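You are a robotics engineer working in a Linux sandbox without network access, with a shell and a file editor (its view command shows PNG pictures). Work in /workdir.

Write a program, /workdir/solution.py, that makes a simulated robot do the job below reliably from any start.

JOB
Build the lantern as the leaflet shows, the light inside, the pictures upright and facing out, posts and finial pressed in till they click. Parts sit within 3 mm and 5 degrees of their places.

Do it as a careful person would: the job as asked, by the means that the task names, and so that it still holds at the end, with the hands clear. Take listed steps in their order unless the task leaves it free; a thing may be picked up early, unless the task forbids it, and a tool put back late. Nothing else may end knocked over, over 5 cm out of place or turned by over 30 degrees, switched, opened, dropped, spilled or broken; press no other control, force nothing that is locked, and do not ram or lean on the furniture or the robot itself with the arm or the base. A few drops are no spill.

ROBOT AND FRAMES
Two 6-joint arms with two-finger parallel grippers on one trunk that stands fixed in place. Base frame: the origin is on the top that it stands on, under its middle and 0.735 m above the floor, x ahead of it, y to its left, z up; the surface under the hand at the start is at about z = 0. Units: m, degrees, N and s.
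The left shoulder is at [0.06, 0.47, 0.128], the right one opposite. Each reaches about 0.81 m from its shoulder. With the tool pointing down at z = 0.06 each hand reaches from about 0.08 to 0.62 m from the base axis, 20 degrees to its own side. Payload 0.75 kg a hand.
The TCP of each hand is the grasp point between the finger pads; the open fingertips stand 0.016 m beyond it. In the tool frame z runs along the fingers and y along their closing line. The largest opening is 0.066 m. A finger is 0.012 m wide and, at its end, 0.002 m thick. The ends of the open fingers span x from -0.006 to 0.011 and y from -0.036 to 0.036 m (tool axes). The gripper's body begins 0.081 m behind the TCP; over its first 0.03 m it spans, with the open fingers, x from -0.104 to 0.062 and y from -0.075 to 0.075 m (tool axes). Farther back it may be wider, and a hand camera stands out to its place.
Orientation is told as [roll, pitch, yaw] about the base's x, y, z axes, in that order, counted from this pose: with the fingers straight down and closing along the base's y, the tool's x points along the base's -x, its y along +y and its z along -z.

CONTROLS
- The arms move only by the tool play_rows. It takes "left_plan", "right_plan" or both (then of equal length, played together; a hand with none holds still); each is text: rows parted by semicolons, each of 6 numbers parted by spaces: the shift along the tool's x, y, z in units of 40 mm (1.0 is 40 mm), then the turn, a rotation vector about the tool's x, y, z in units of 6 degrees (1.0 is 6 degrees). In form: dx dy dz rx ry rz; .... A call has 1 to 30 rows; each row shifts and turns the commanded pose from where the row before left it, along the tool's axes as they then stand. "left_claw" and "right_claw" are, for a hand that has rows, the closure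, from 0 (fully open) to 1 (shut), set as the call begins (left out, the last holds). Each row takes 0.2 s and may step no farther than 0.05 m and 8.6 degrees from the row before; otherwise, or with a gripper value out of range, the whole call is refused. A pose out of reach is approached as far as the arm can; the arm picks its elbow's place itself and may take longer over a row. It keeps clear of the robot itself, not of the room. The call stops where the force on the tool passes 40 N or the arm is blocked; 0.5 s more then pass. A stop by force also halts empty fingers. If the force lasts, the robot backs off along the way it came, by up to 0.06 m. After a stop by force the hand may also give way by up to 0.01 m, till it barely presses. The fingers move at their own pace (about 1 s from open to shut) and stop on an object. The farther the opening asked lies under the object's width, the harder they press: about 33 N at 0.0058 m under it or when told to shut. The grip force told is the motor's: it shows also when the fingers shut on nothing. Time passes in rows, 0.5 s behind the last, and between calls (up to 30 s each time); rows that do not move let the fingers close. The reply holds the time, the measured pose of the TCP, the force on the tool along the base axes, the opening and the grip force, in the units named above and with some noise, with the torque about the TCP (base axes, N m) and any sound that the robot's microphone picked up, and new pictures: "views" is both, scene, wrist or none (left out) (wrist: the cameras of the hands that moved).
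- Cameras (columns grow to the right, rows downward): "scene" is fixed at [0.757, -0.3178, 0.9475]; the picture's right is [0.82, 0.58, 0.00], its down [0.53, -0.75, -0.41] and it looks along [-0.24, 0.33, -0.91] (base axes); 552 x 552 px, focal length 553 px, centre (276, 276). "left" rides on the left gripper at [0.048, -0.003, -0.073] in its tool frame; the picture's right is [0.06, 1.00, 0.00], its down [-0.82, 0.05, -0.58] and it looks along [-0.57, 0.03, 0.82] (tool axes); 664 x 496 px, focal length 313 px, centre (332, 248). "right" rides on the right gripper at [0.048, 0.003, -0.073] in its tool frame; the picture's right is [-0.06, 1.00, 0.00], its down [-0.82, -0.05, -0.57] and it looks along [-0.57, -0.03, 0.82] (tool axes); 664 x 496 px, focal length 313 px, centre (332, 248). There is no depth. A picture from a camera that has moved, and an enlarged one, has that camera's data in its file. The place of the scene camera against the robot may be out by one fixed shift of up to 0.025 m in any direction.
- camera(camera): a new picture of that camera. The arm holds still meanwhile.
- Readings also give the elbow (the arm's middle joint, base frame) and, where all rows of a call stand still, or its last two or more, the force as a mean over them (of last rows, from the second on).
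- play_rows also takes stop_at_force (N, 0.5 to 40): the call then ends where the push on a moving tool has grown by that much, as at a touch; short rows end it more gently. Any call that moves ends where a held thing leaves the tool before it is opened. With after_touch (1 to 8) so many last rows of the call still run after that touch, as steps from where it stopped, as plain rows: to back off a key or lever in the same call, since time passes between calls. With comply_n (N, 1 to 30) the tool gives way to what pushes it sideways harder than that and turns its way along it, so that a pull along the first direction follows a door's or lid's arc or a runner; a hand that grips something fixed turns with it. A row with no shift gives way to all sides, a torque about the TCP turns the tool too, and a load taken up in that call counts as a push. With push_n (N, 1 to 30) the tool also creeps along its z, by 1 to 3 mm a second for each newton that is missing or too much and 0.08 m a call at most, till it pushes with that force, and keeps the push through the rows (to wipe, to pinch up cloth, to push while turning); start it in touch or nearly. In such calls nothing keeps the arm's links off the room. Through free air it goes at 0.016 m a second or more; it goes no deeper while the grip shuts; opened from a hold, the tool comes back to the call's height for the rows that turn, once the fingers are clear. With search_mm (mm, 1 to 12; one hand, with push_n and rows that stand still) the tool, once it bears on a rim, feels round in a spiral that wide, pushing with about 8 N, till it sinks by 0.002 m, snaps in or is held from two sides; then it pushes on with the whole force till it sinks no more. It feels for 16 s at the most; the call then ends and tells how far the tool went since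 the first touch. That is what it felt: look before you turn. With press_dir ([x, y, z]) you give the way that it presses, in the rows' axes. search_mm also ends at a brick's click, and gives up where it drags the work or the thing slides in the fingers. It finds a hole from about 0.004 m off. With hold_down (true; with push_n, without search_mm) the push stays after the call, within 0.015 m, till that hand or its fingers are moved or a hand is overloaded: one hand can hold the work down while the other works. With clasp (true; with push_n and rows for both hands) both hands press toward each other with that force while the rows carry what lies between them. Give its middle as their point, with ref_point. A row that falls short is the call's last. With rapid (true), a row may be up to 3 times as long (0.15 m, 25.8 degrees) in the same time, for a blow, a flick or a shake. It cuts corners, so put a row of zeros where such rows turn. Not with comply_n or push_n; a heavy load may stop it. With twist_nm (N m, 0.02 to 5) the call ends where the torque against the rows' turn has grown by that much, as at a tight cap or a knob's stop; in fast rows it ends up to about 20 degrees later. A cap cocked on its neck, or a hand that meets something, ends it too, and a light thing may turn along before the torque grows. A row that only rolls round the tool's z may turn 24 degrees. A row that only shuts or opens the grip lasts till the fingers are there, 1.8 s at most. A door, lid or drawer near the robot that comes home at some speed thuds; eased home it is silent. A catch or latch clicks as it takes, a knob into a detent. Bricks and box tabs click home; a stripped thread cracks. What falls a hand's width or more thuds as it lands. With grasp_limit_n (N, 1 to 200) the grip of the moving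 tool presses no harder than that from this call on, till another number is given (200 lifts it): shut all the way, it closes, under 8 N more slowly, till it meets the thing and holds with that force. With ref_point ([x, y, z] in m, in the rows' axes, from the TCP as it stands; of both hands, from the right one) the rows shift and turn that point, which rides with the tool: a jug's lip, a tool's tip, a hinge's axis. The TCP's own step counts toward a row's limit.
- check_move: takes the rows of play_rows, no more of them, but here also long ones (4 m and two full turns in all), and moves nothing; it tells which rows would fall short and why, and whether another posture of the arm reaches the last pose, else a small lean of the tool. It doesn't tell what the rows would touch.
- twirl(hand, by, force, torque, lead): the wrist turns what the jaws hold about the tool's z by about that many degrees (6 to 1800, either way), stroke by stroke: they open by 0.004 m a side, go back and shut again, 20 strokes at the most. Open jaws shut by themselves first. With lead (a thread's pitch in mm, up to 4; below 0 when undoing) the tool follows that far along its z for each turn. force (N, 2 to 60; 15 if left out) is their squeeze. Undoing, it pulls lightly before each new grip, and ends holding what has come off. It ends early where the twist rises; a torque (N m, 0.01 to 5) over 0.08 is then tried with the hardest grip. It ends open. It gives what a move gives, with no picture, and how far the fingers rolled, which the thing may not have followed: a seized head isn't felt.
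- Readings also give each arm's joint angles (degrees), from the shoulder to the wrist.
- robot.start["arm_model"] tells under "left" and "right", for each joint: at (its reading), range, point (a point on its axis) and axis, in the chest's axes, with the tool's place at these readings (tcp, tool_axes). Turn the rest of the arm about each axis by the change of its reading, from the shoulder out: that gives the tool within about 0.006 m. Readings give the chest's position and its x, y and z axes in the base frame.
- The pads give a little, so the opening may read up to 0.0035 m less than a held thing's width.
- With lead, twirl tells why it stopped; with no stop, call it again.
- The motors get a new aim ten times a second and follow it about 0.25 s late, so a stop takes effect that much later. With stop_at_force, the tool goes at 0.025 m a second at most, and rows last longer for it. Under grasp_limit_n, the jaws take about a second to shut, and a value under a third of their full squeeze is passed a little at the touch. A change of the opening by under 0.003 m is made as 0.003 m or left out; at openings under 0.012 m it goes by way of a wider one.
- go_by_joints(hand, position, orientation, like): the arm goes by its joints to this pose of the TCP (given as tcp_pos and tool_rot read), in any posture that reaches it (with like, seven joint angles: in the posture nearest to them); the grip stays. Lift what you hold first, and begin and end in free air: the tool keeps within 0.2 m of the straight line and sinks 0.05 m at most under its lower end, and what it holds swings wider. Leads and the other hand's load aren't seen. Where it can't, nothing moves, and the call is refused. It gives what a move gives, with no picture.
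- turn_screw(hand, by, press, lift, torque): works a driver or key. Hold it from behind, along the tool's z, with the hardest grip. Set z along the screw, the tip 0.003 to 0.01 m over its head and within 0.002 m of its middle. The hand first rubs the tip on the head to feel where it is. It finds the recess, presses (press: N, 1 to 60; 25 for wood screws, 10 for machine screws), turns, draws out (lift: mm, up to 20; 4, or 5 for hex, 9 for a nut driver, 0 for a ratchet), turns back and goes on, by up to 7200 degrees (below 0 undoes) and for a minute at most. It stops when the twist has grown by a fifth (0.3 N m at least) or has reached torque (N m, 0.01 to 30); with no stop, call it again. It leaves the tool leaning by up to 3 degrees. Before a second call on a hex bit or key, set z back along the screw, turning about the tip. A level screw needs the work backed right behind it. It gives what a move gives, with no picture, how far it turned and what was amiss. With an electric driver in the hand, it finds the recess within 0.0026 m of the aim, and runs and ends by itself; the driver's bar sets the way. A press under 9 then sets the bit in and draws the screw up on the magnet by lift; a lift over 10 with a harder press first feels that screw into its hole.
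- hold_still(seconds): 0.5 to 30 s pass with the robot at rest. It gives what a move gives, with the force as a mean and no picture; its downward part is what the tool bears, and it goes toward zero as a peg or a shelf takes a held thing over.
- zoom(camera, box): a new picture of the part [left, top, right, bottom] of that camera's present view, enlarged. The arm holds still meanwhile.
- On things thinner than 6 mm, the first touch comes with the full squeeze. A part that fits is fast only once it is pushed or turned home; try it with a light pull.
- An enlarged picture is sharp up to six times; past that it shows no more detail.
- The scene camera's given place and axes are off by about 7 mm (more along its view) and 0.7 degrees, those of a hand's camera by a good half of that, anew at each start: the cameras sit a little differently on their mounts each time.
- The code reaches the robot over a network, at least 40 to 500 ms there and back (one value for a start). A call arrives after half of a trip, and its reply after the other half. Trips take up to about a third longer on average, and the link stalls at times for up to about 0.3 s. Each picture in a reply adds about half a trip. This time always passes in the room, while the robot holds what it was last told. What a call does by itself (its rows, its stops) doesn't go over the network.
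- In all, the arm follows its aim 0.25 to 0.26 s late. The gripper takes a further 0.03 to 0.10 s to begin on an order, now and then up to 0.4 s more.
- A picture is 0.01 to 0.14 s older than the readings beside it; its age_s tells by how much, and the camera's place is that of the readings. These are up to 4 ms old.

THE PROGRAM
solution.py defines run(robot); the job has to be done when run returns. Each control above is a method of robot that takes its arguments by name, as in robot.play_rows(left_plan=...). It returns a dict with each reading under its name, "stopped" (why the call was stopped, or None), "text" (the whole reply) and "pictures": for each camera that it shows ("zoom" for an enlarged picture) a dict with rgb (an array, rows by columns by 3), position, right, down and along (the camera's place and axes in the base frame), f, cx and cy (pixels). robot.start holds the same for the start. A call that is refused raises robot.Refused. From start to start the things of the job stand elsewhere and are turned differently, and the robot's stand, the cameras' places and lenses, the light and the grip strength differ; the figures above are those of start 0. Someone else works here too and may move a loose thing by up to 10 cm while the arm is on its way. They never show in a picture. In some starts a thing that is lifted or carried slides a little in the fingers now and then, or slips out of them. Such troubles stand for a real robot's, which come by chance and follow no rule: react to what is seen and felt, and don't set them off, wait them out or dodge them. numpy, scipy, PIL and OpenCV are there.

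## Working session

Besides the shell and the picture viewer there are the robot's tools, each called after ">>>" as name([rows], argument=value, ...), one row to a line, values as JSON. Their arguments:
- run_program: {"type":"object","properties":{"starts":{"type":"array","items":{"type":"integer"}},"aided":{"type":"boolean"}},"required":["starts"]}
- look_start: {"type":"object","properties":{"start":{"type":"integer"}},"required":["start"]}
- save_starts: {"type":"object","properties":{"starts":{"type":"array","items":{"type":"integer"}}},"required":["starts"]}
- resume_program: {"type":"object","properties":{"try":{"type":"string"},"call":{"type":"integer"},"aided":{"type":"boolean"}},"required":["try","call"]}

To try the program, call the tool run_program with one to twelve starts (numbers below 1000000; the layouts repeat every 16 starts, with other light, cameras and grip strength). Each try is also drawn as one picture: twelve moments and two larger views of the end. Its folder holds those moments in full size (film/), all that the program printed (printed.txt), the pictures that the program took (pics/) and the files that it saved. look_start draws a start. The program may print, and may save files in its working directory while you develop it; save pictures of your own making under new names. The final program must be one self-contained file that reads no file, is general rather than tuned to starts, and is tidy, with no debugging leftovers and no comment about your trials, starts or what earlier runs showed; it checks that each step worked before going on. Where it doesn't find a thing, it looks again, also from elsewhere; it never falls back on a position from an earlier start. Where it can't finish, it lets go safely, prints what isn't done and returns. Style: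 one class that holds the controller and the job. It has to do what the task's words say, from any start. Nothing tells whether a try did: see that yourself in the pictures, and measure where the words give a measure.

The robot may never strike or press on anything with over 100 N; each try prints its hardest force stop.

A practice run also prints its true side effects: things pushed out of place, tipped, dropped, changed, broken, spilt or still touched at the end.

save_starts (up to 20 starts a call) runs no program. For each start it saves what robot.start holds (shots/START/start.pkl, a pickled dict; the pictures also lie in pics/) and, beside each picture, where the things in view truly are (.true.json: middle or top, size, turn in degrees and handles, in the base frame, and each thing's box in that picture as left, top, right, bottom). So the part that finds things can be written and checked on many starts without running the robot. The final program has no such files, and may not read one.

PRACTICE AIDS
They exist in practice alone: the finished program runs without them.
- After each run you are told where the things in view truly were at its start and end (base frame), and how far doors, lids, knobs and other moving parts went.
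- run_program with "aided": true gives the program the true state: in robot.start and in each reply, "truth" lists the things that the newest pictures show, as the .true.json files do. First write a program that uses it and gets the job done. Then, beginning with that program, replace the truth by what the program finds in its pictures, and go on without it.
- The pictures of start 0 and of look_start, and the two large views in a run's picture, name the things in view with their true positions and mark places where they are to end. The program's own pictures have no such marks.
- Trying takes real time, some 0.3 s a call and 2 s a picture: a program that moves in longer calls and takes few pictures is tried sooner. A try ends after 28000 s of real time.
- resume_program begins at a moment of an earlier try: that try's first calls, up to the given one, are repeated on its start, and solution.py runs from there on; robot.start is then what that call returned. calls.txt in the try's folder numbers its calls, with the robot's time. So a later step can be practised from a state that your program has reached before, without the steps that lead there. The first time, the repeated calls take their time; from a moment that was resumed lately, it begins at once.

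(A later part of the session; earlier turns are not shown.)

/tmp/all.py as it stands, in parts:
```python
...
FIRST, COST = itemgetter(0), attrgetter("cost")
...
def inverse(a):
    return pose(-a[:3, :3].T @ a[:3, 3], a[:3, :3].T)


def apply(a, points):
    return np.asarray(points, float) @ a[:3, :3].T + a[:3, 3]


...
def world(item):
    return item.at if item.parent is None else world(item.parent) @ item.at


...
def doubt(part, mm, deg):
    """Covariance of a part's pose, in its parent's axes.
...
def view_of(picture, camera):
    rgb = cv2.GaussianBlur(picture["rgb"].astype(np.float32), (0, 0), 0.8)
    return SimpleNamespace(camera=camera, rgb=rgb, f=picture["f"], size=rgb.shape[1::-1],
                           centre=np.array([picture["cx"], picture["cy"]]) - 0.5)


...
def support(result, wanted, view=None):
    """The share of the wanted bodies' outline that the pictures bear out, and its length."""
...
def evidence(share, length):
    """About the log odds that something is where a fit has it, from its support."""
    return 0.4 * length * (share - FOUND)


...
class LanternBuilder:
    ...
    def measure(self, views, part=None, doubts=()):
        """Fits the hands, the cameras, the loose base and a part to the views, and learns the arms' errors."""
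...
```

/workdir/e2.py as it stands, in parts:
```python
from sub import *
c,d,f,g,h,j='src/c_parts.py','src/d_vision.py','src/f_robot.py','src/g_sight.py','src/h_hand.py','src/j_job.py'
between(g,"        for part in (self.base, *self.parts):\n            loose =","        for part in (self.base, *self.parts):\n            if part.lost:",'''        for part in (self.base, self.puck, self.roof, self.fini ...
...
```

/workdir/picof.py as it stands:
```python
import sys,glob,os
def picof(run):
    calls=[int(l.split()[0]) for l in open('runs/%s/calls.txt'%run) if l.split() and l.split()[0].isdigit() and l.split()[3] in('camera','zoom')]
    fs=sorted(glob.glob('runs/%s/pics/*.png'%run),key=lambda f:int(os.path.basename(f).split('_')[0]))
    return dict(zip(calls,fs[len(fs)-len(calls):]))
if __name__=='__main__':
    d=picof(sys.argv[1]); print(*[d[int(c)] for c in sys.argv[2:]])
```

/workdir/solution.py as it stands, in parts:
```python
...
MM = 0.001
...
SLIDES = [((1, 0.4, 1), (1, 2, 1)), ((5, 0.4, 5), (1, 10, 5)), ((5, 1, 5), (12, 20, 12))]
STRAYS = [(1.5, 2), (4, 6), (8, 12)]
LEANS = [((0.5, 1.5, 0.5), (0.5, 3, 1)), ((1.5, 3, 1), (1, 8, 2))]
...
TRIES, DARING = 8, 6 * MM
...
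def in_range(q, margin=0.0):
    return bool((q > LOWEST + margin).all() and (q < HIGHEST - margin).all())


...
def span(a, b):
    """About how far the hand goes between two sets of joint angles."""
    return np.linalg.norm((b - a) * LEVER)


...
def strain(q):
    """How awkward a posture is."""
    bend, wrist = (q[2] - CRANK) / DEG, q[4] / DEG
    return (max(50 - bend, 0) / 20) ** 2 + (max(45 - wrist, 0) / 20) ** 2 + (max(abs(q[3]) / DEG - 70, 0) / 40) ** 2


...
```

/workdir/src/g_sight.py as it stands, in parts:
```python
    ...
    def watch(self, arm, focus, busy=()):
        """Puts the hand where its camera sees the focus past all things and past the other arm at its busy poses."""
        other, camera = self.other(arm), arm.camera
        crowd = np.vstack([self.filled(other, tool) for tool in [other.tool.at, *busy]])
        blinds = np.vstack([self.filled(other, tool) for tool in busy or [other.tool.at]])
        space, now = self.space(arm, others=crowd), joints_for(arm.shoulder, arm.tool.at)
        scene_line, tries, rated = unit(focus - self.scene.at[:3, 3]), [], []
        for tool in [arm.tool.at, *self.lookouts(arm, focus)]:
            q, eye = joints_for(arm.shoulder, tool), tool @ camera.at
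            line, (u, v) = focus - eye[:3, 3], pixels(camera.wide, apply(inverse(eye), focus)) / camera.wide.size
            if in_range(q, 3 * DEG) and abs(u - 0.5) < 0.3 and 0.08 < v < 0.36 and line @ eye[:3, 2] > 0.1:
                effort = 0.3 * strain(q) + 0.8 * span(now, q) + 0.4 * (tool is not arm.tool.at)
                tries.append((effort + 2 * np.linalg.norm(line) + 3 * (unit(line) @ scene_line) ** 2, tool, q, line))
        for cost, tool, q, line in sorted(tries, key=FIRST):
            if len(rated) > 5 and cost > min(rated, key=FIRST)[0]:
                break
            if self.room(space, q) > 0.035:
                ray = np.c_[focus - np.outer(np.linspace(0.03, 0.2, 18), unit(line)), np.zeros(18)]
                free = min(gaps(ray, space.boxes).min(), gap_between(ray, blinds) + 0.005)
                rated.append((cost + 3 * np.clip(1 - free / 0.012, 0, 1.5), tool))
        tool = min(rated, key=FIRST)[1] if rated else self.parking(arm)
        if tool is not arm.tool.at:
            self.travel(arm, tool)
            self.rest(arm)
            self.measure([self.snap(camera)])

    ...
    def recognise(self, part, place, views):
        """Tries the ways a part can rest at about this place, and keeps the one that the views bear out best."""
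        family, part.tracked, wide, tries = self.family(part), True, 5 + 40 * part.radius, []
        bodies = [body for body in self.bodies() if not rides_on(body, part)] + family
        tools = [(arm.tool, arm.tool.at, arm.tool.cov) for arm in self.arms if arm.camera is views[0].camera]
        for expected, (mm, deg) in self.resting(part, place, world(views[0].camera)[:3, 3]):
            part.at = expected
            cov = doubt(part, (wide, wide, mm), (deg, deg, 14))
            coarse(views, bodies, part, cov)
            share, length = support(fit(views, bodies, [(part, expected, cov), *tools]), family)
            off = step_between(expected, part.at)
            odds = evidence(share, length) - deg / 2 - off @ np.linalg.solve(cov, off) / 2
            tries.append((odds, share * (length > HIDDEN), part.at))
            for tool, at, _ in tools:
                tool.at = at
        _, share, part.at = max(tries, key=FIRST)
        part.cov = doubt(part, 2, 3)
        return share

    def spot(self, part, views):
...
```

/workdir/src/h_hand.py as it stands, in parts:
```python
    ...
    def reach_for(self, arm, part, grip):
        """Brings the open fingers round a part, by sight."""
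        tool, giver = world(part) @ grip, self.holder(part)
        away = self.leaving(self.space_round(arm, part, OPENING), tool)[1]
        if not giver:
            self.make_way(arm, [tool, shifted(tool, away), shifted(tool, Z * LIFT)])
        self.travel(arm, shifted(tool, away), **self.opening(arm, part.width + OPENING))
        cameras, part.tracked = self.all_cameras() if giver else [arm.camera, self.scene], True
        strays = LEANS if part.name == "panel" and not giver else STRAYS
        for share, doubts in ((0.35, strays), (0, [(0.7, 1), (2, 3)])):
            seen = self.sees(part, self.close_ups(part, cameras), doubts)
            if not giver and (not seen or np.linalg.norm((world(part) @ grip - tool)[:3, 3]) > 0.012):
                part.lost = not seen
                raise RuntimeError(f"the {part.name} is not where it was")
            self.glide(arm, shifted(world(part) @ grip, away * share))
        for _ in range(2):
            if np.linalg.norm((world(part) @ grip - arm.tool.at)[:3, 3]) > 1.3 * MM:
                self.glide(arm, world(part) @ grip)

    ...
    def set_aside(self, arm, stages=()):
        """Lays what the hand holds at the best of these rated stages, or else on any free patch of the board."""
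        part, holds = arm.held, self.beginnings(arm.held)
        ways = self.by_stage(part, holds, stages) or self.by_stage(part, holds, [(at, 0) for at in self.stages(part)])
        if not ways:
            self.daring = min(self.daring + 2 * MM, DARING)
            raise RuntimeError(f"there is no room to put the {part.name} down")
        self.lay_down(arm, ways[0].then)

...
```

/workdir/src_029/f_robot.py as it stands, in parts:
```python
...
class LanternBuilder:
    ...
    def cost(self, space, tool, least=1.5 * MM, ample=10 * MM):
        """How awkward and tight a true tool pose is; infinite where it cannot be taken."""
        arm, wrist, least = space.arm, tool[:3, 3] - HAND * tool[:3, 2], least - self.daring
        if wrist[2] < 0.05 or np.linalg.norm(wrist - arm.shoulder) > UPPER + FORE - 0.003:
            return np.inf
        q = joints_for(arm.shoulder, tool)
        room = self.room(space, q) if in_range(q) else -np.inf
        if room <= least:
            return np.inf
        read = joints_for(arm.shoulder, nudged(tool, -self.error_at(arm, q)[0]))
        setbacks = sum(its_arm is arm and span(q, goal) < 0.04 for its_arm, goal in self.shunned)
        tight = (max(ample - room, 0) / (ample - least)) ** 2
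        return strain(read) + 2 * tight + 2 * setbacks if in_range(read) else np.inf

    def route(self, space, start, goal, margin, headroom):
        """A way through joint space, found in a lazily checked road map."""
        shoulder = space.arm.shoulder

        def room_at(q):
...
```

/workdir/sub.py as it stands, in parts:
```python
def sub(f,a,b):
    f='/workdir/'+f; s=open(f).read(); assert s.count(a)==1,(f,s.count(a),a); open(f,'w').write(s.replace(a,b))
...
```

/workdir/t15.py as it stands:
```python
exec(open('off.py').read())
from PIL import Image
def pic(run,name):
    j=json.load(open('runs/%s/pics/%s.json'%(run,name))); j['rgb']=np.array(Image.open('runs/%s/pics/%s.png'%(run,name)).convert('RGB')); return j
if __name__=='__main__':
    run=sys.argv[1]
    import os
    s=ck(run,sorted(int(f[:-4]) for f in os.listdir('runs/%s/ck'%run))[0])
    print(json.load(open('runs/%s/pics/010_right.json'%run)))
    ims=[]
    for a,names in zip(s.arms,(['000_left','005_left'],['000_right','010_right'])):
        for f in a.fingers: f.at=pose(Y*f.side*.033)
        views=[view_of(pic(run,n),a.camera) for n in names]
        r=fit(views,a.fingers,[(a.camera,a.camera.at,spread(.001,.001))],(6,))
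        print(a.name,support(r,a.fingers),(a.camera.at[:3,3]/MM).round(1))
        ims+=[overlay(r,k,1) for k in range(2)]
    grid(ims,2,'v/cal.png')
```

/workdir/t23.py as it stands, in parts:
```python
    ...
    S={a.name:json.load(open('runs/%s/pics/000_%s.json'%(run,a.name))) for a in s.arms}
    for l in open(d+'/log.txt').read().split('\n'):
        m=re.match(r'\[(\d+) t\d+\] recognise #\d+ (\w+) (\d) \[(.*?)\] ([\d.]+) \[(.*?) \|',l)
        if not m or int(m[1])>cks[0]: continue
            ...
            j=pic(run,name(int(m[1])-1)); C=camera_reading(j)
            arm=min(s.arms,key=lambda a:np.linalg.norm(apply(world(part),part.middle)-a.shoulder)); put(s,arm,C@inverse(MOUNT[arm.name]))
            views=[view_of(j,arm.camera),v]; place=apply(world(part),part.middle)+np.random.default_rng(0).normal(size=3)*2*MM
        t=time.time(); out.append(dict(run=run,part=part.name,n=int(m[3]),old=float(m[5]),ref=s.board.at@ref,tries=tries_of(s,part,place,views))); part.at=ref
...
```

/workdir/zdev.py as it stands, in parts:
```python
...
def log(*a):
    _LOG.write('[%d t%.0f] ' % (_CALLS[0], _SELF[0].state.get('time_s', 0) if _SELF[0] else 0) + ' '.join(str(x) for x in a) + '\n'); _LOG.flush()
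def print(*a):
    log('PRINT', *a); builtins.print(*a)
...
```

```bash
cd /workdir && cat > t24.py <<'EOF'
import pickle,sys,numpy as np
D=pickle.load(open('v/tries0.pkl','rb'))+pickle.load(open('v/tries1.pkl','rb'))
DEG=np.pi/180
def err(t,ref,part):
    mid={'puck':.02,'roof':.01,'finial':.01}[part]
    a=t['W'][:3,3]+mid*t['W'][:3,2]; b=ref[:3,3]+mid*ref[:3,2]
    return np.linalg.norm(a-b)*1000, np.arccos(np.clip(t['W'][:3,2]@ref[:3,2],-1,1))/DEG
def pick(d,ko,km): return max(d['tries'],key=lambda t:0.4*t['length']*(t['share']-.55)-ko*t['deg']-km*t['maha'])
if __name__=='__main__':
  for n in (1,2):
    for ko,km in ((.5,.5),(.25,.5),(.25,.25),(.15,.25),(.25,.1),(0,.25),(0,0)):
        bad=[]
        for d in D:
            if d['n']!=n or d['old']<.7: continue
            t=pick(d,ko,km); e=err(t,d['ref'],d['part'])
            if e[0]>(8 if n==1 else 3) or e[1]>(15 if n==1 else 7) or t['share']<.7: bad.append('%s %s %.2f d%.0f a%.0f'%(d['run'][-2:],d['part'][:2],t['share'],*e))
        print(n,ko,km,len(bad),'; '.join(bad))
EOF
python3 t24.py
```

```text
1 0.5 0.5 7 50 pu 0.64 d7 a19; 48 fi 0.76 d4 a158; 46 fi 0.86 d2 a19; 32 fi 0.99 d1 a40; 55 fi 0.69 d0 a2; 49 pu 1.00 d21 a21; 47 pu 0.75 d11 a13
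1 0.25 0.5 4 32 fi 0.99 d1 a40; 55 fi 0.69 d0 a2; 49 pu 1.00 d21 a21; 47 pu 0.75 d11 a13
1 0.25 0.25 3 32 fi 0.99 d1 a40; 55 fi 0.69 d0 a2; 49 pu 1.00 d21 a21
1 0.15 0.25 5 32 fi 0.99 d1 a40; 55 fi 0.69 d0 a2; 49 pu 1.00 d21 a21; 45 pu 0.84 d7 a18; 43 fi 0.97 d2 a20
1 0.25 0.1 3 32 fi 0.99 d1 a40; 49 pu 1.00 d21 a21; 45 pu 0.84 d7 a18
1 0 0.25 9 56 fi 1.00 d2 a32; 32 fi 0.99 d1 a40; 55 fi 0.69 d0 a2; 53 fi 0.91 d3 a18; 49 pu 1.00 d21 a21; 49 fi 0.99 d3 a35; 45 pu 0.84 d7 a18; 45 fi 0.93 d2 a20; 43 fi 0.97 d2 a20
1 0 0 13 56 fi 1.00 d2 a32; 54 fi 1.00 d2 a28; 48 fi 1.00 d12 a1; 36 fi 0.86 d2 a16; 32 fi 0.99 d1 a40; 53 fi 0.91 d3 a18; 51 pu 0.98 d14 a7; 49 pu 1.00 d17 a20; 49 fi 0.99 d3 a35; 45 pu 0.84 d7 a18; 43 fi 1.00 d4 a22; 41 fi 1.00 d1 a30; 39 fi 0.92 d3 a18
2 0.5 0.5 11 52 pu 0.69 d1 a4; 48 fi 0.81 d5 a1; 44 fi 0.28 d32 a80; 57 pu 0.94 d17 a3; 51 pu 0.83 d3 a2; 51 ro 0.96 d4 a1; 49 fi 0.53 d1 a0; 47 fi 0.55 d0 a0; 45 fi 0.73 d12 a4; 35 fi 0.77 d7 a1; 17 fi 0.62 d1 a1
2 0.25 0.5 11 52 pu 0.69 d1 a4; 48 fi 0.81 d5 a1; 44 fi 0.47 d8 a47; 57 pu 0.94 d17 a3; 51 pu 0.83 d3 a2; 51 ro 0.96 d4 a1; 49 fi 0.53 d1 a3; 47 fi 0.55 d0 a0; 45 fi 0.73 d12 a4; 35 fi 0.77 d7 a1; 17 fi 0.62 d1 a1
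2 0.25 0.25 10 52 pu 0.69 d1 a4; 48 fi 0.81 d5 a1; 44 fi 0.47 d8 a47; 57 pu 0.94 d17 a3; 51 ro 0.96 d4 a1; 49 fi 0.53 d1 a0; 47 fi 0.55 d0 a0; 45 fi 0.73 d12 a4; 35 fi 0.77 d7 a1; 17 fi 0.62 d1 a1
2 0.15 0.25 10 52 pu 0.69 d1 a4; 48 fi 0.81 d5 a1; 44 fi 0.47 d8 a47; 57 pu 0.94 d17 a3; 51 ro 0.96 d4 a1; 49 fi 0.53 d1 a3; 47 fi 0.55 d0 a0; 45 fi 0.73 d12 a4; 35 fi 0.77 d7 a1; 17 fi 0.62 d1 a1
2 0.25 0.1 10 52 pu 0.69 d1 a4; 48 fi 0.81 d5 a1; 44 fi 0.50 d1 a32; 57 pu 0.92 d17 a2; 51 ro 0.96 d4 a1; 49 fi 0.53 d1 a0; 47 fi 0.55 d0 a0; 45 fi 0.73 d12 a4; 35 fi 0.77 d7 a1; 17 fi 0.62 d1 a1
2 0 0.25 10 52 pu 0.69 d1 a4; 48 fi 0.81 d5 a1; 44 fi 0.47 d8 a47; 57 pu 0.94 d17 a3; 51 ro 0.96 d4 a1; 49 fi 0.53 d1 a3; 47 fi 0.55 d0 a0; 45 fi 0.73 d12 a4; 35 fi 0.77 d7 a1; 17 fi 0.62 d1 a1
2 0 0 10 52 pu 0.69 d1 a4; 48 fi 0.81 d5 a1; 44 fi 0.50 d1 a32; 57 pu 0.92 d17 a2; 51 ro 0.96 d4 a1; 49 fi 0.53 d1 a0; 47 fi 0.56 d2 a1; 45 fi 0.73 d12 a4; 35 fi 0.77 d7 a1; 17 fi 0.62 d1 a1
```

```bash
cd /workdir && python3 - <<'EOF'
from t24 import *
for d in D:
    if d['n']==2:
        t=pick(d,.25,.25); e=err(t,d['ref'],d['part'])
        if t['share']<d['old']-.06 or e[0]>3 or e[1]>7: print(d['run'],d['part'],'old',d['old'],'new %.2f/%d d%.1f a%.1f deg %d maha %.1f'%(t['share'],t['length'],*e,t['deg'],t['maha']), (d['ref'][:3,3]*1000).round())
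EOF
for r in 028_start44 029_start49 029_start47 028_start17 029_start57 028_start45; do echo $r; grep -n "> study\|> travel\|recognise" runs/$r/log.txt | head -16 | cut -c1-150; done
```

```text
029_start52 puck old 0.88 new 0.69/208 d0.8 a3.6 deg 1 maha 3.0 [592.   1.  12.]
029_start48 puck old 0.87 new 0.72/146 d1.0 a1.2 deg 1 maha 3.0 [579. -66.  12.]
029_start48 finial old 0.97 new 0.81/97 d5.1 a0.7 deg 9 maha 1.3 [471. 251.   8.]
028_start44 finial old 0.98 new 0.47/86 d8.2 a47.2 deg 9 maha 2.7 [597. 116.  20.]
028_start42 puck old 0.43 new 0.26/128 d45.0 a12.8 deg 9 maha 3.0 [599. -66.   4.]
028_start32 puck old 0.79 new 0.71/225 d1.8 a0.6 deg 9 maha 9.1 [581. -67.  11.]
029_start57 puck old 0.87 new 0.94/160 d16.9 a2.6 deg 9 maha 11.4 [362.   6.  11.]
029_start51 roof old 0.94 new 0.96/255 d3.7 a0.8 deg 9 maha 3.6 [ 499. -359.   13.]
029_start49 puck old 0.6 new 0.37/167 d52.7 a126.1 deg 9 maha 5.7 [648.  44.  20.]
029_start49 finial old 0.89 new 0.53/100 d1.2 a0.3 deg 3 maha 9.0 [ 429. -223.   21.]
029_start47 finial old 0.94 new 0.55/90 d0.4 a0.4 deg 3 maha 0.4 [558. 234.  20.]
028_start45 finial old 0.94 new 0.73/103 d11.6 a3.7 deg 9 maha 11.5 [517. 110.  21.]
028_start35 finial old 0.9 new 0.77/106 d6.7 a1.4 deg 9 maha 6.3 [400. 229.  20.]
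028_start17 finial old 0.84 new 0.62/78 d0.6 a1.2 deg 3 maha 0.5 [ 429. -224.   20.]
028_start44
8:[16 t11] recognise #1 roof 1 [ 0.48 -0.37  0.03] 0.95 [473.8 -367.9 9.7 | z -0.01 -0.01 1.00 y -0.36 0.93 0.00]
10:[17 t11] recognise #2 puck 1 [0.6  0.11 0.03] 0.38 [595.6 62.4 29.5 | z -0.49 0.86 -0.13 y -0.87 -0.49 0.03]
11:[18 t11] recognise #3 puck 1 [0.36 0.11 0.03] 1.00 [363.4 104.6 5.8 | z -0.06 0.04 1.00 y 0.00 1.00 -0.04]
13:[19 t11] recognise #4 finial 1 [0.6  0.11 0.03] 1.00 [588.9 110.6 21.7 | z 0.97 -0.26 0.01 y 0.26 0.97 -0.01]
14:[19 t11] > travel left [431.4 95.4 211.0 | z -0.00 -0.64 -0.77 y 1.00 -0.00 0.00]
20:[21 t23] > travel right [431.4 -244.6 211.0 | z -0.00 0.64 -0.77 y -1.00 0.00 0.00]
30:[27 t28] > study puck
32:[27 t28] > travel left [369.4 201.0 104.8 | z -0.00 -0.75 -0.67 y 1.00 -0.00 0.00]
38:[32 t34] recognise #8 puck 2 [0.37 0.11 0.03] 0.92 [372.9 109.0 11.4 | z -0.00 -0.04 1.00 y 0.87 -0.50 -0.02]
39:[32 t34] > study roof
41:[32 t34] > travel right [416.0 -429.4 84.7 | z 0.54 0.64 -0.55 y 0.50 0.29 0.82]
45:[37 t44] recognise #10 roof 2 [ 0.48 -0.36  0.02] 0.95 [482.0 -362.9 9.9 | z -0.01 -0.01 1.00 y -0.36 0.93 0.00]
46:[37 t44] > study finial
48:[37 t44] > travel left [566.5 261.3 122.4 | z 0.19 -0.72 -0.67 y 0.97 0.26 0.00]
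53:[42 t51] recognise #12 finial 2 [0.61 0.11 0.02] 0.98 [596.8 116.4 19.9 | z 0.97 -0.26 0.01 y 0.26 0.97 -0.00]
59:[42 t51] > travel left [376.9 139.1 72.2 | z -0.07 -0.54 -0.84 y -0.99 0.13 0.00] left_claw=0.09091
029_start49
8:[16 t11] recognise #1 roof 1 [ 0.39 -0.31  0.03] 0.82 [387.5 -308.9 15.1 | z -0.01 0.00 1.00 y -0.01 1.00 -0.00]
10:[17 t11] recognise #2 puck 1 [ 0.44 -0.21  0.03] 0.44 [444.1 -225.9 14.8 | z -0.11 0.52 0.85 y -0.88 0.34 -0.33]
11:[18 t11] recognise #3 puck 1 [0.66 0.04 0.03] 0.78 [651.6 48.6 9.0 | z 0.09 -0.08 0.99 y 0.87 -0.48 -0.12]
13:[19 t11] recognise #4 finial 1 [ 0.44 -0.21  0.03] 0.99 [431.9 -219.3 22.5 | z 0.53 0.85 -0.02 y -0.84 0.53 0.10]
14:[19 t11] > travel left [444.2 56.3 211.0 | z -0.00 -0.64 -0.77 y 1.00 -0.00 0.00]
20:[21 t25] > travel right [444.2 -283.7 211.0 | z -0.00 0.64 -0.77 y -1.00 0.00 0.00]
30:[27 t29] > study puck
32:[27 t29] > travel left [620.0 146.4 87.3 | z 0.18 -0.90 -0.40 y -0.21 0.37 -0.91]
36:[32 t38] recognise #8 puck 2 [0.65 0.04 0.04] 0.60 [648.5 44.5 20.4 | z 0.30 -0.19 0.94 y 0.83 0.54 -0.15]
37:[32 t38] > study roof
39:[32 t38] > travel right [387.7 -394.8 109.2 | z 0.00 0.62 -0.79 y -1.00 0.00 0.00]
44:[37 t44] recognise #10 roof 2 [ 0.39 -0.31  0.03] 0.86 [384.1 -312.9 13.8 | z 0.00 0.01 1.00 y -0.00 1.00 -0.01]
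45:[37 t44] > study finial
47:[37 t44] > travel right [396.2 -368.9 120.5 | z 0.19 0.72 -0.67 y -0.97 0.26 0.00]
52:[42 t49] recognise #12 finial 2 [ 0.43 -0.21  0.02] 0.89 [428.7 -223.2 21.2 | z 0.53 0.85 -0.01 y -0.84 0.53 0.10]
58:[42 t49] > travel left [650.2 45.4 89.2 | z 0.49 -0.51 -0.71 y 0.67 0.74 -0.06] left_claw=0.09091
029_start47
8:[16 t11] recognise #1 roof 1 [ 0.53 -0.34  0.03] 0.87 [522.0 -332.3 8.0 | z -0.00 -0.00 1.00 y 0.28 0.96 0.00]
10:[17 t11] recognise #2 puck 1 [ 0.63 -0.01  0.03] 0.96 [619.9 -5.0 -1.4 | z 0.46 0.03 0.89 y -0.01 1.00 -0.03]
12:[18 t11] recognise #3 finial 1 [0.56 0.24 0.03] 1.00 [557.5 252.0 19.9 | z 0.42 -0.91 -0.00 y 0.91 0.42 -0.00]
13:[18 t11] > travel left [440.9 118.5 211.0 | z -0.00 -0.64 -0.77 y 1.00 -0.00 0.00]
19:[20 t21] > travel right [440.9 -221.5 211.0 | z -0.00 0.64 -0.77 y -1.00 0.00 0.00]
29:[26 t26] > study puck
31:[26 t26] > travel right [441.3 -74.2 193.8 | z 0.60 0.16 -0.79 y -0.26 0.97 0.00]
36:[31 t33] recognise #7 puck 2 [ 0.63 -0.02  0.02] 0.86 [623.8 -28.1 10.5 | z 0.46 0.00 0.89 y -0.00 1.00 -0.00]
37:[31 t33] > study roof
39:[31 t33] > travel right [407.2 -254.9 121.5 | z 0.53 -0.64 -0.55 y -0.50 0.29 -0.82]
44:[36 t41] recognise #9 roof 2 [ 0.52 -0.35  0.02] 0.98 [523.5 -351.6 11.5 | z -0.00 0.00 1.00 y -0.96 0.28 -0.00]
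45:[36 t41] > study finial
47:[36 t41] > travel left [524.8 296.6 109.3 | z 0.31 -0.54 -0.78 y 0.87 0.50 0.00]
51:[41 t47] recognise #11 finial 2 [0.56 0.22 0.02] 0.94 [557.8 233.6 19.9 | z 0.42 -0.91 0.00 y 0.91 0.42 -0.02]
57:[41 t47] > travel right [612.0 -55.8 66.4 | z 0.44 0.55 -0.71 y -0.54 0.79 0.28] right_claw=0.09091
82:[56 t80] > travel right [364.5 -339.9 73.1 | z -0.24 0.89 -0.39 y -0.97 -0.26 0.00]
028_start17
8:[16 t11] recognise #1 roof 1 [ 0.4  -0.31  0.03] 0.86 [394.8 -311.3 13.2 | z -0.02 -0.00 1.00 y -0.01 1.00 -0.00]
10:[17 t11] recognise #2 puck 1 [ 0.45 -0.21  0.03] 0.37 [441.0 -218.5 16.4 | z 0.35 0.08 0.93 y -0.03 1.00 -0.08]
11:[18 t11] recognise #3 puck 1 [0.65 0.05 0.03] 0.99 [654.6 50.5 -1.4 | z -0.01 0.01 1.00 y -0.87 0.50 -0.01]
13:[19 t11] recognise #4 finial 1 [ 0.45 -0.21  0.03] 0.94 [437.6 -220.9 19.0 | z 0.52 0.85 -0.00 y -0.85 0.52 -0.00]
14:[19 t11] > travel left [450.7 55.0 211.0 | z -0.00 -0.64 -0.77 y 1.00 -0.00 0.00]
20:[21 t27] > travel right [450.7 -285.0 211.0 | z -0.00 0.64 -0.77 y -1.00 0.00 0.00]
30:[27 t32] > study puck
32:[27 t32] > travel left [607.3 211.2 128.5 | z 0.19 -0.72 -0.67 y 0.97 0.26 0.00]
37:[32 t37] recognise #8 puck 2 [0.65 0.05 0.03] 0.92 [645.2 48.0 -0.5 | z 0.02 -0.04 1.00 y 0.00 1.00 0.04]
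38:[32 t37] > study roof
40:[32 t37] > travel right [382.8 -416.6 87.8 | z -0.08 0.83 -0.55 y 0.15 0.55 0.82]
46:[37 t44] recognise #10 roof 2 [ 0.39 -0.31  0.02] 0.92 [384.8 -313.8 12.1 | z -0.00 0.00 1.00 y -0.01 1.00 -0.00]
47:[37 t44] > study finial
49:[39 t44] recognise #11 finial 2 [ 0.43 -0.21  0.02] 0.84 [429.2 -223.7 20.3 | z 0.52 0.85 0.01 y -0.85 0.52 0.01]
55:[39 t44] > travel left [642.6 52.1 73.5 | z 0.44 -0.54 -0.72 y 0.66 0.73 -0.14] left_claw=0.09091
79:[52 t78] > travel right [370.0 -342.2 138.6 | z 0.18 0.90 -0.40 y 0.21 0.37 0.91]
029_start57
8:[16 t13] recognise #1 roof 1 [ 0.55 -0.36  0.03] 0.96 [540.2 -346.3 9.4 | z -0.00 0.00 1.00 y -0.03 1.00 -0.00]
10:[17 t13] recognise #2 puck 1 [ 0.36 -0.    0.03] 0.96 [363.9 -9.5 18.9 | z -0.04 0.06 1.00 y 0.00 1.00 -0.06]
12:[18 t13] recognise #3 finial 1 [0.65 0.1  0.03] 1.00 [650.9 128.6 9.2 | z -0.10 -0.99 -0.00 y 0.99 -0.10 -0.00]
13:[18 t13] > travel left [438.4 97.8 211.0 | z -0.00 -0.64 -0.77 y 1.00 -0.00 0.00]
19:[20 t29] > travel right [438.4 -242.2 211.0 | z -0.00 0.64 -0.77 y -1.00 0.00 0.00]
29:[26 t34] > study puck
31:[26 t34] > travel right [330.0 -4.6 161.9 | z 0.20 0.00 -0.98 y 0.00 1.00 0.00]
37:[31 t45] recognise #7 puck 2 [ 0.37 -0.    0.05] 0.87 [361.6 6.4 10.8 | z -0.04 0.01 1.00 y 0.00 1.00 -0.01]
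38:[31 t45] > study roof
40:[31 t45] > travel right [448.0 -318.8 89.4 | z 0.78 -0.29 -0.55 y -0.57 -0.00 -0.82]
46:[37 t60] recognise #9 roof 2 [ 0.54 -0.34  0.02] 0.83 [544.0 -340.9 9.7 | z -0.00 -0.00 1.00 y -0.03 1.00 0.00]
47:[37 t60] > study finial
49:[37 t60] > travel left [562.9 180.4 163.8 | z 0.37 -0.21 -0.90 y 0.50 0.87 0.00]
54:[42 t68] recognise #11 finial 2 [0.65 0.12 0.01] 0.97 [654.3 134.7 8.8 | z -0.09 -1.00 0.00 y 1.00 -0.09 -0.00]
60:[42 t68] > travel right [349.2 -0.7 80.1 | z 0.17 0.10 -0.98 y 0.61 -0.79 0.03] right_claw=0.09091
89:[57 t104] > travel left [528.9 158.5 161.7 | z -0.25 -0.92 -0.31 y -0.97 0.26 0.00]
028_start45
8:[16 t11] recognise #1 roof 1 [ 0.4  -0.23  0.03] 0.89 [392.4 -230.6 12.0 | z -0.01 -0.01 1.00 y -0.17 0.98 0.00]
10:[17 t11] recognise #2 puck 1 [ 0.6  -0.09  0.03] 0.82 [596.0 -84.5 19.8 | z 0.28 -0.22 0.94 y 0.07 0.98 0.21]
12:[18 t11] recognise #3 finial 1 [0.55 0.1  0.03] 0.94 [535.9 97.0 20.6 | z 0.98 0.20 0.07 y -0.21 0.96 0.19]
13:[18 t11] > travel left [458.9 92.1 211.0 | z -0.00 -0.64 -0.77 y 1.00 -0.00 0.00]
19:[20 t24] > travel right [458.9 -247.9 211.0 | z -0.00 0.64 -0.77 y -1.00 0.00 0.00]
29:[26 t28] > study puck
31:[26 t28] > travel right [420.1 -80.9 145.9 | z 0.74 0.00 -0.67 y 0.00 1.00 0.00]
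36:[32 t39] recognise #7 puck 2 [ 0.58 -0.08  0.05] 0.90 [581.6 -74.7 11.4 | z 0.04 -0.01 1.00 y 0.00 1.00 0.01]
37:[32 t39] > study roof
39:[32 t39] > travel right [394.3 -319.3 89.3 | z -0.29 0.78 -0.55 y -0.00 0.57 0.82]
44:[38 t53] recognise #9 roof 2 [ 0.37 -0.22  0.02] 0.93 [373.4 -217.9 11.3 | z -0.00 -0.00 1.00 y -0.17 0.98 -0.00]
45:[38 t53] > study finial
47:[38 t53] > travel left [533.1 266.2 122.4 | z -0.00 -0.74 -0.67 y 1.00 -0.00 0.00]
53:[43 t59] recognise #11 finial 2 [0.53 0.11 0.02] 0.94 [517.3 109.9 20.5 | z 0.98 0.21 0.01 y -0.21 0.96 -0.16]
59:[43 t59] > travel right [552.4 -83.5 72.1 | z 0.52 0.15 -0.84 y 0.26 -0.97 -0.02] right_claw=0.09091
84:[56 t91] > travel right [420.2 -335.9 73.7 | z 0.11 0.59 -0.80 y 0.96 -0.26 -0.06]
```

```bash
cd /workdir && python3 - <<'EOF'
s=open('t23.py').read()
s=s.replace("""            arm=min(s.arms,key=lambda a:np.linalg.norm(apply(world(part),part.middle)-a.shoulder)); put(s,arm,C@inverse(MOUNT[arm.name]))
""","""            pre=[x for x in lines[:lines.index(l)] if '> watch' in x][-1]; arm=s.arms['right' in pre.split()[4]]; put(s,arm,C@inverse(MOUNT[arm.name]))
            w=[c for c in P if c<int(m[1]) and P[c].endswith(arm.name+'.png')][-1]; jw=pic(run,name(w))
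            if np.allclose(jw['position'],j['position'],atol=.002):
                s.things=[t for t in s.things if t is not part]
                try: s.measure([view_of(jw,arm.camera)])
                except RuntimeError: pass
                s.things.append(part)
""").replace("    for l in open(d+'/log.txt').read().split('\\n'):","    lines=open(d+'/log.txt').read().split('\\n')\n    for l in lines:")
open('t23.py','w').write(s)
EOF
export OMP_NUM_THREADS=1 OPENBLAS_NUM_THREADS=1; (timeout 560 python3 t23.py 0 > v/t23_0.txt 2>&1 &  timeout 560 python3 t23.py 1 > v/t23_1.txt 2>&1; wait); tail -n 3 v/t23_0.txt v/t23_1.txt; python3 t24.py | grep ^2; python3 - <<'EOF'
from t24 import *
for d in D:
    if d['n']==2:
        t=pick(d,.25,.25); e=err(t,d['ref'],d['part'])
        if t['share']<d['old']-.06 or e[0]>3 or e[1]>7: print(d['run'],d['part'],'old',d['old'],'new %.2f/%d d%.1f a%.1f deg %d maha %.1f'%(t['share'],t['length'],*e,t['deg'],t['maha']), (d['ref'][:3,3]*1000).round())
EOF
```

```text
==> v/t23_0.txt <==
028_start32 puck 2 0.79 0.84 3s
028_start32 roof 2 0.96 0.96 2s
028_start32 finial 2 1.00 1.00 5s

==> v/t23_1.txt <==
028_start17 puck 2 0.92 0.91 1s
028_start17 roof 2 0.92 0.92 2s
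028_start17 finial 2 0.84 0.87 8s
2 0.5 0.5 1 51 ro 0.98 d3 a1
2 0.25 0.5 1 51 ro 0.98 d3 a1
2 0.25 0.25 1 51 ro 0.98 d3 a1
2 0.15 0.25 1 51 ro 0.98 d3 a1
2 0.25 0.1 1 51 ro 0.98 d3 a1
2 0 0.25 1 51 ro 0.98 d3 a1
2 0 0 1 51 ro 0.98 d3 a1
028_start42 puck old 0.43 new 0.28/134 d37.5 a98.7 deg 1 maha 0.6 [599. -66.   4.]
029_start51 roof old 0.94 new 0.98/255 d3.3 a0.7 deg 1 maha 4.4 [ 499. -359.   13.]
029_start49 puck old 0.6 new 0.28/149 d49.3 a84.7 deg 9 maha 3.9 [648.  44.  20.]
```

```bash
cd /workdir && cat > e1.py <<'EOF'
from sub import *
sub('src/g_sight.py','''            odds = evidence(share, length) - deg / 2 - off @ np.linalg.solve(cov, off) / 2
''','''            odds = evidence(share, length) - (deg + off @ np.linalg.solve(cov, off)) / 4
''')
sub('src/g_sight.py','''        _, share, part.at = max(tries, key=FIRST)
        part.cov = doubt(part, 2, 3)
        return share
''','''        part.at, part.cov = max(tries, key=FIRST)[2], doubt(part, 2, 3)
        return max(share for _, share, _ in tries)
''')
sub('src/g_sight.py','''        """Tries the ways a part can rest at about this place, and keeps the one that the views bear out best."""''',
'''        """Tries the ways a part can rest at about this place, keeps the likeliest, and tells the best support."""''')
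EOF
python3 e1.py; cat sub.py; python3 - <<'EOF'
from t24 import *
print(sorted((round(max(t['share']*(t['length']>12) for t in d['tries']),2),d['run'][-2:],d['part'],d['n']) for d in D)[:30])
EOF
```

```text
def sub(f,a,b):
    f='/workdir/'+f; s=open(f).read(); assert s.count(a)==1,(f,s.count(a),a); open(f,'w').write(s.replace(a,b))
def between(f,a,b,new):
    f='/workdir/'+f; s=open(f).read(); i=s.index(a); j=s.index(b,i+1) if b else len(s); open(f,'w').write(s[:i]+new+s[j:])
[(np.float64(0.28), '49', 'puck', 2), (np.float64(0.31), '42', 'puck', 2), (np.float64(0.35), '40', 'puck', 1), (np.float64(0.39), '44', 'puck', 1), (np.float64(0.4), '49', 'puck', 1), (np.float64(0.42), '46', 'puck', 1), (np.float64(0.42), '54', 'puck', 1), (np.float64(0.46), '36', 'puck', 1), (np.float64(0.47), '43', 'puck', 1), (np.float64(0.48), '17', 'puck', 1), (np.float64(0.52), '42', 'puck', 1), (np.float64(0.55), '58', 'puck', 1), (np.float64(0.73), '55', 'finial', 1), (np.float64(0.84), '32', 'puck', 2), (np.float64(0.84), '47', 'puck', 2), (np.float64(0.84), '55', 'roof', 1), (np.float64(0.86), '36', 'finial', 1), (np.float64(0.86), '47', 'puck', 1), (np.float64(0.86), '51', 'puck', 2), (np.float64(0.87), '17', 'finial', 2), (np.float64(0.87), '17', 'roof', 1), (np.float64(0.87), '36', 'finial', 2), (np.float64(0.88), '36', 'puck', 2), (np.float64(0.88), '43', 'roof', 1), (np.float64(0.88), '48', 'puck', 2), (np.float64(0.88), '49', 'roof', 1), (np.float64(0.88), '50', 'roof', 1), (np.float64(0.88), '57', 'roof', 2), (np.float64(0.89), '35', 'finial', 2), (np.float64(0.89), '53', 'finial', 2)]
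```

```bash
cd /workdir && grep -n "recognise" runs/029_start55/log.txt | head -6 | cut -c1-150; ls runs/029_start55/ov | head -12; python3 - <<'EOF'
from t24 import *
for d in D:
    if d['run'].endswith('55') and d['part']=='finial' and d['n']==1:
        for t in sorted(d['tries'],key=lambda t:-t['share'])[:6]: print('%.2f/%d'%(t['share'],t['length']),t['deg'],round(t['maha'],1),np.round(err(t,d['ref'],'finial'),1))
EOF
```

```text
8:[16 t13] recognise #1 roof 1 [ 0.4  -0.25  0.03] 0.85 [394.9 -248.0 15.3 | z -0.01 0.00 1.00 y -0.96 0.27 -0.01]
10:[17 t13] recognise #2 puck 1 [ 0.66 -0.26  0.03] 1.00 [648.4 -261.1 1.3 | z 0.36 -0.01 0.93 y 0.00 1.00 0.01]
12:[18 t13] recognise #3 finial 1 [0.49 0.23 0.03] 0.76 [488.6 228.7 14.5 | z -0.57 0.76 -0.33 y -0.81 -0.59 0.04]
37:[31 t42] recognise #7 puck 2 [ 0.64 -0.24  0.03] 0.95 [633.2 -242.0 7.3 | z 0.34 0.02 0.94 y -0.00 1.00 -0.02]
47:[36 t54] recognise #9 roof 2 [ 0.38 -0.23  0.03] 0.94 [378.1 -230.4 14.3 | z 0.01 0.01 1.00 y -0.96 0.27 0.01]
55:[41 t63] recognise #11 finial 2 [0.47 0.25 0.01] 0.92 [472.1 245.9 9.2 | z -0.60 0.80 -0.02 y -0.80 -0.60 0.00]
001_0_scene_roof.jpg
002_0_scene_puck.jpg
003_0_scene_finial.jpg
004_0_left_m.jpg
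005_0_right_m.jpg
006_0_right_m.jpg
007_0_right_puck.jpg
007_1_scene_puck.jpg
008_0_right_m.jpg
009_0_right_roof.jpg
009_1_scene_roof.jpg
010_0_left_m.jpg
0.73/18 3 2.1 [0.1 3.2]
0.69/19 3 0.5 [0.3 1.9]
0.69/18 9 0.5 [ 2.2 18.8]
0.67/16 9 0.2 [ 1.9 22.4]
0.64/19 9 1.8 [  2.2 155.1]
0.63/19 3 1.1 [  3.1 163.7]
```

```bash
cd /workdir && cat > e1.py <<'EOF'
from sub import *
sub('src/h_hand.py','''        strays = LEANS if part.name == "panel" and not giver else STRAYS
''','''        strays = SLIDES if giver else LEANS if part.name == "panel" else STRAYS
''')
sub('src/h_hand.py','''                self.daring = min(self.daring + 2 * MM, DARING)
                raise RuntimeError(f"no grip brings''','''                self.daring, part.lost = min(self.daring + 2 * MM, DARING), part.parent is self.board
                raise RuntimeError(f"no grip brings''')
sub('src/f_robot.py','''        setbacks = sum(its_arm is arm and span(q, goal) < 0.04 for its_arm, goal in self.shunned)
        tight = (max(ample - room, 0) / (ample - least)) ** 2
        return strain(read) + 2 * tight + 2 * setbacks if in_range(read) else np.inf
''','''        tight = (max(ample - room, 0) / (ample - least)) ** 2
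        return strain(read) + 2 * tight + 2 * self.setbacks(arm, q, 0.04) if in_range(read) else np.inf

    def setbacks(self, arm, q, within):
        """How often the present step has gone wrong with the arm near these joint angles."""
        return sum(its_arm is arm and span(q, goal) < within for its_arm, goal in self.shunned)
''')
sub('src/g_sight.py','''                effort = 0.3 * strain(q) + 0.8 * span(now, q) + 0.4 * (tool is not arm.tool.at)
''','''                effort = 0.3 * strain(q) + 0.8 * span(now, q) + 0.4 * (tool is not arm.tool.at)
                effort += self.setbacks(arm, q, 0.12)
''')
EOF
python3 e1.py && ./build.sh dev && python3 -c "import ast;ast.parse(open('solution.py').read())" && cp -r src src_030 && cat build.sh
```

```text
2180 solution.py
#!/bin/bash
cd /workdir; cat src/*.py > solution.py
if [ "$1" = dev ]; then python3 - <<'P'
s=open('zdev.py').read().replace("exec(open('/workdir/zexp.py').read())",open('zexp.py').read()).replace("exec(open('/workdir/dev.py').read())",open('dev.py').read())
open('solution.py','a').write(s)
P
fi
python3 -m py_compile solution.py && wc -l solution.py
```

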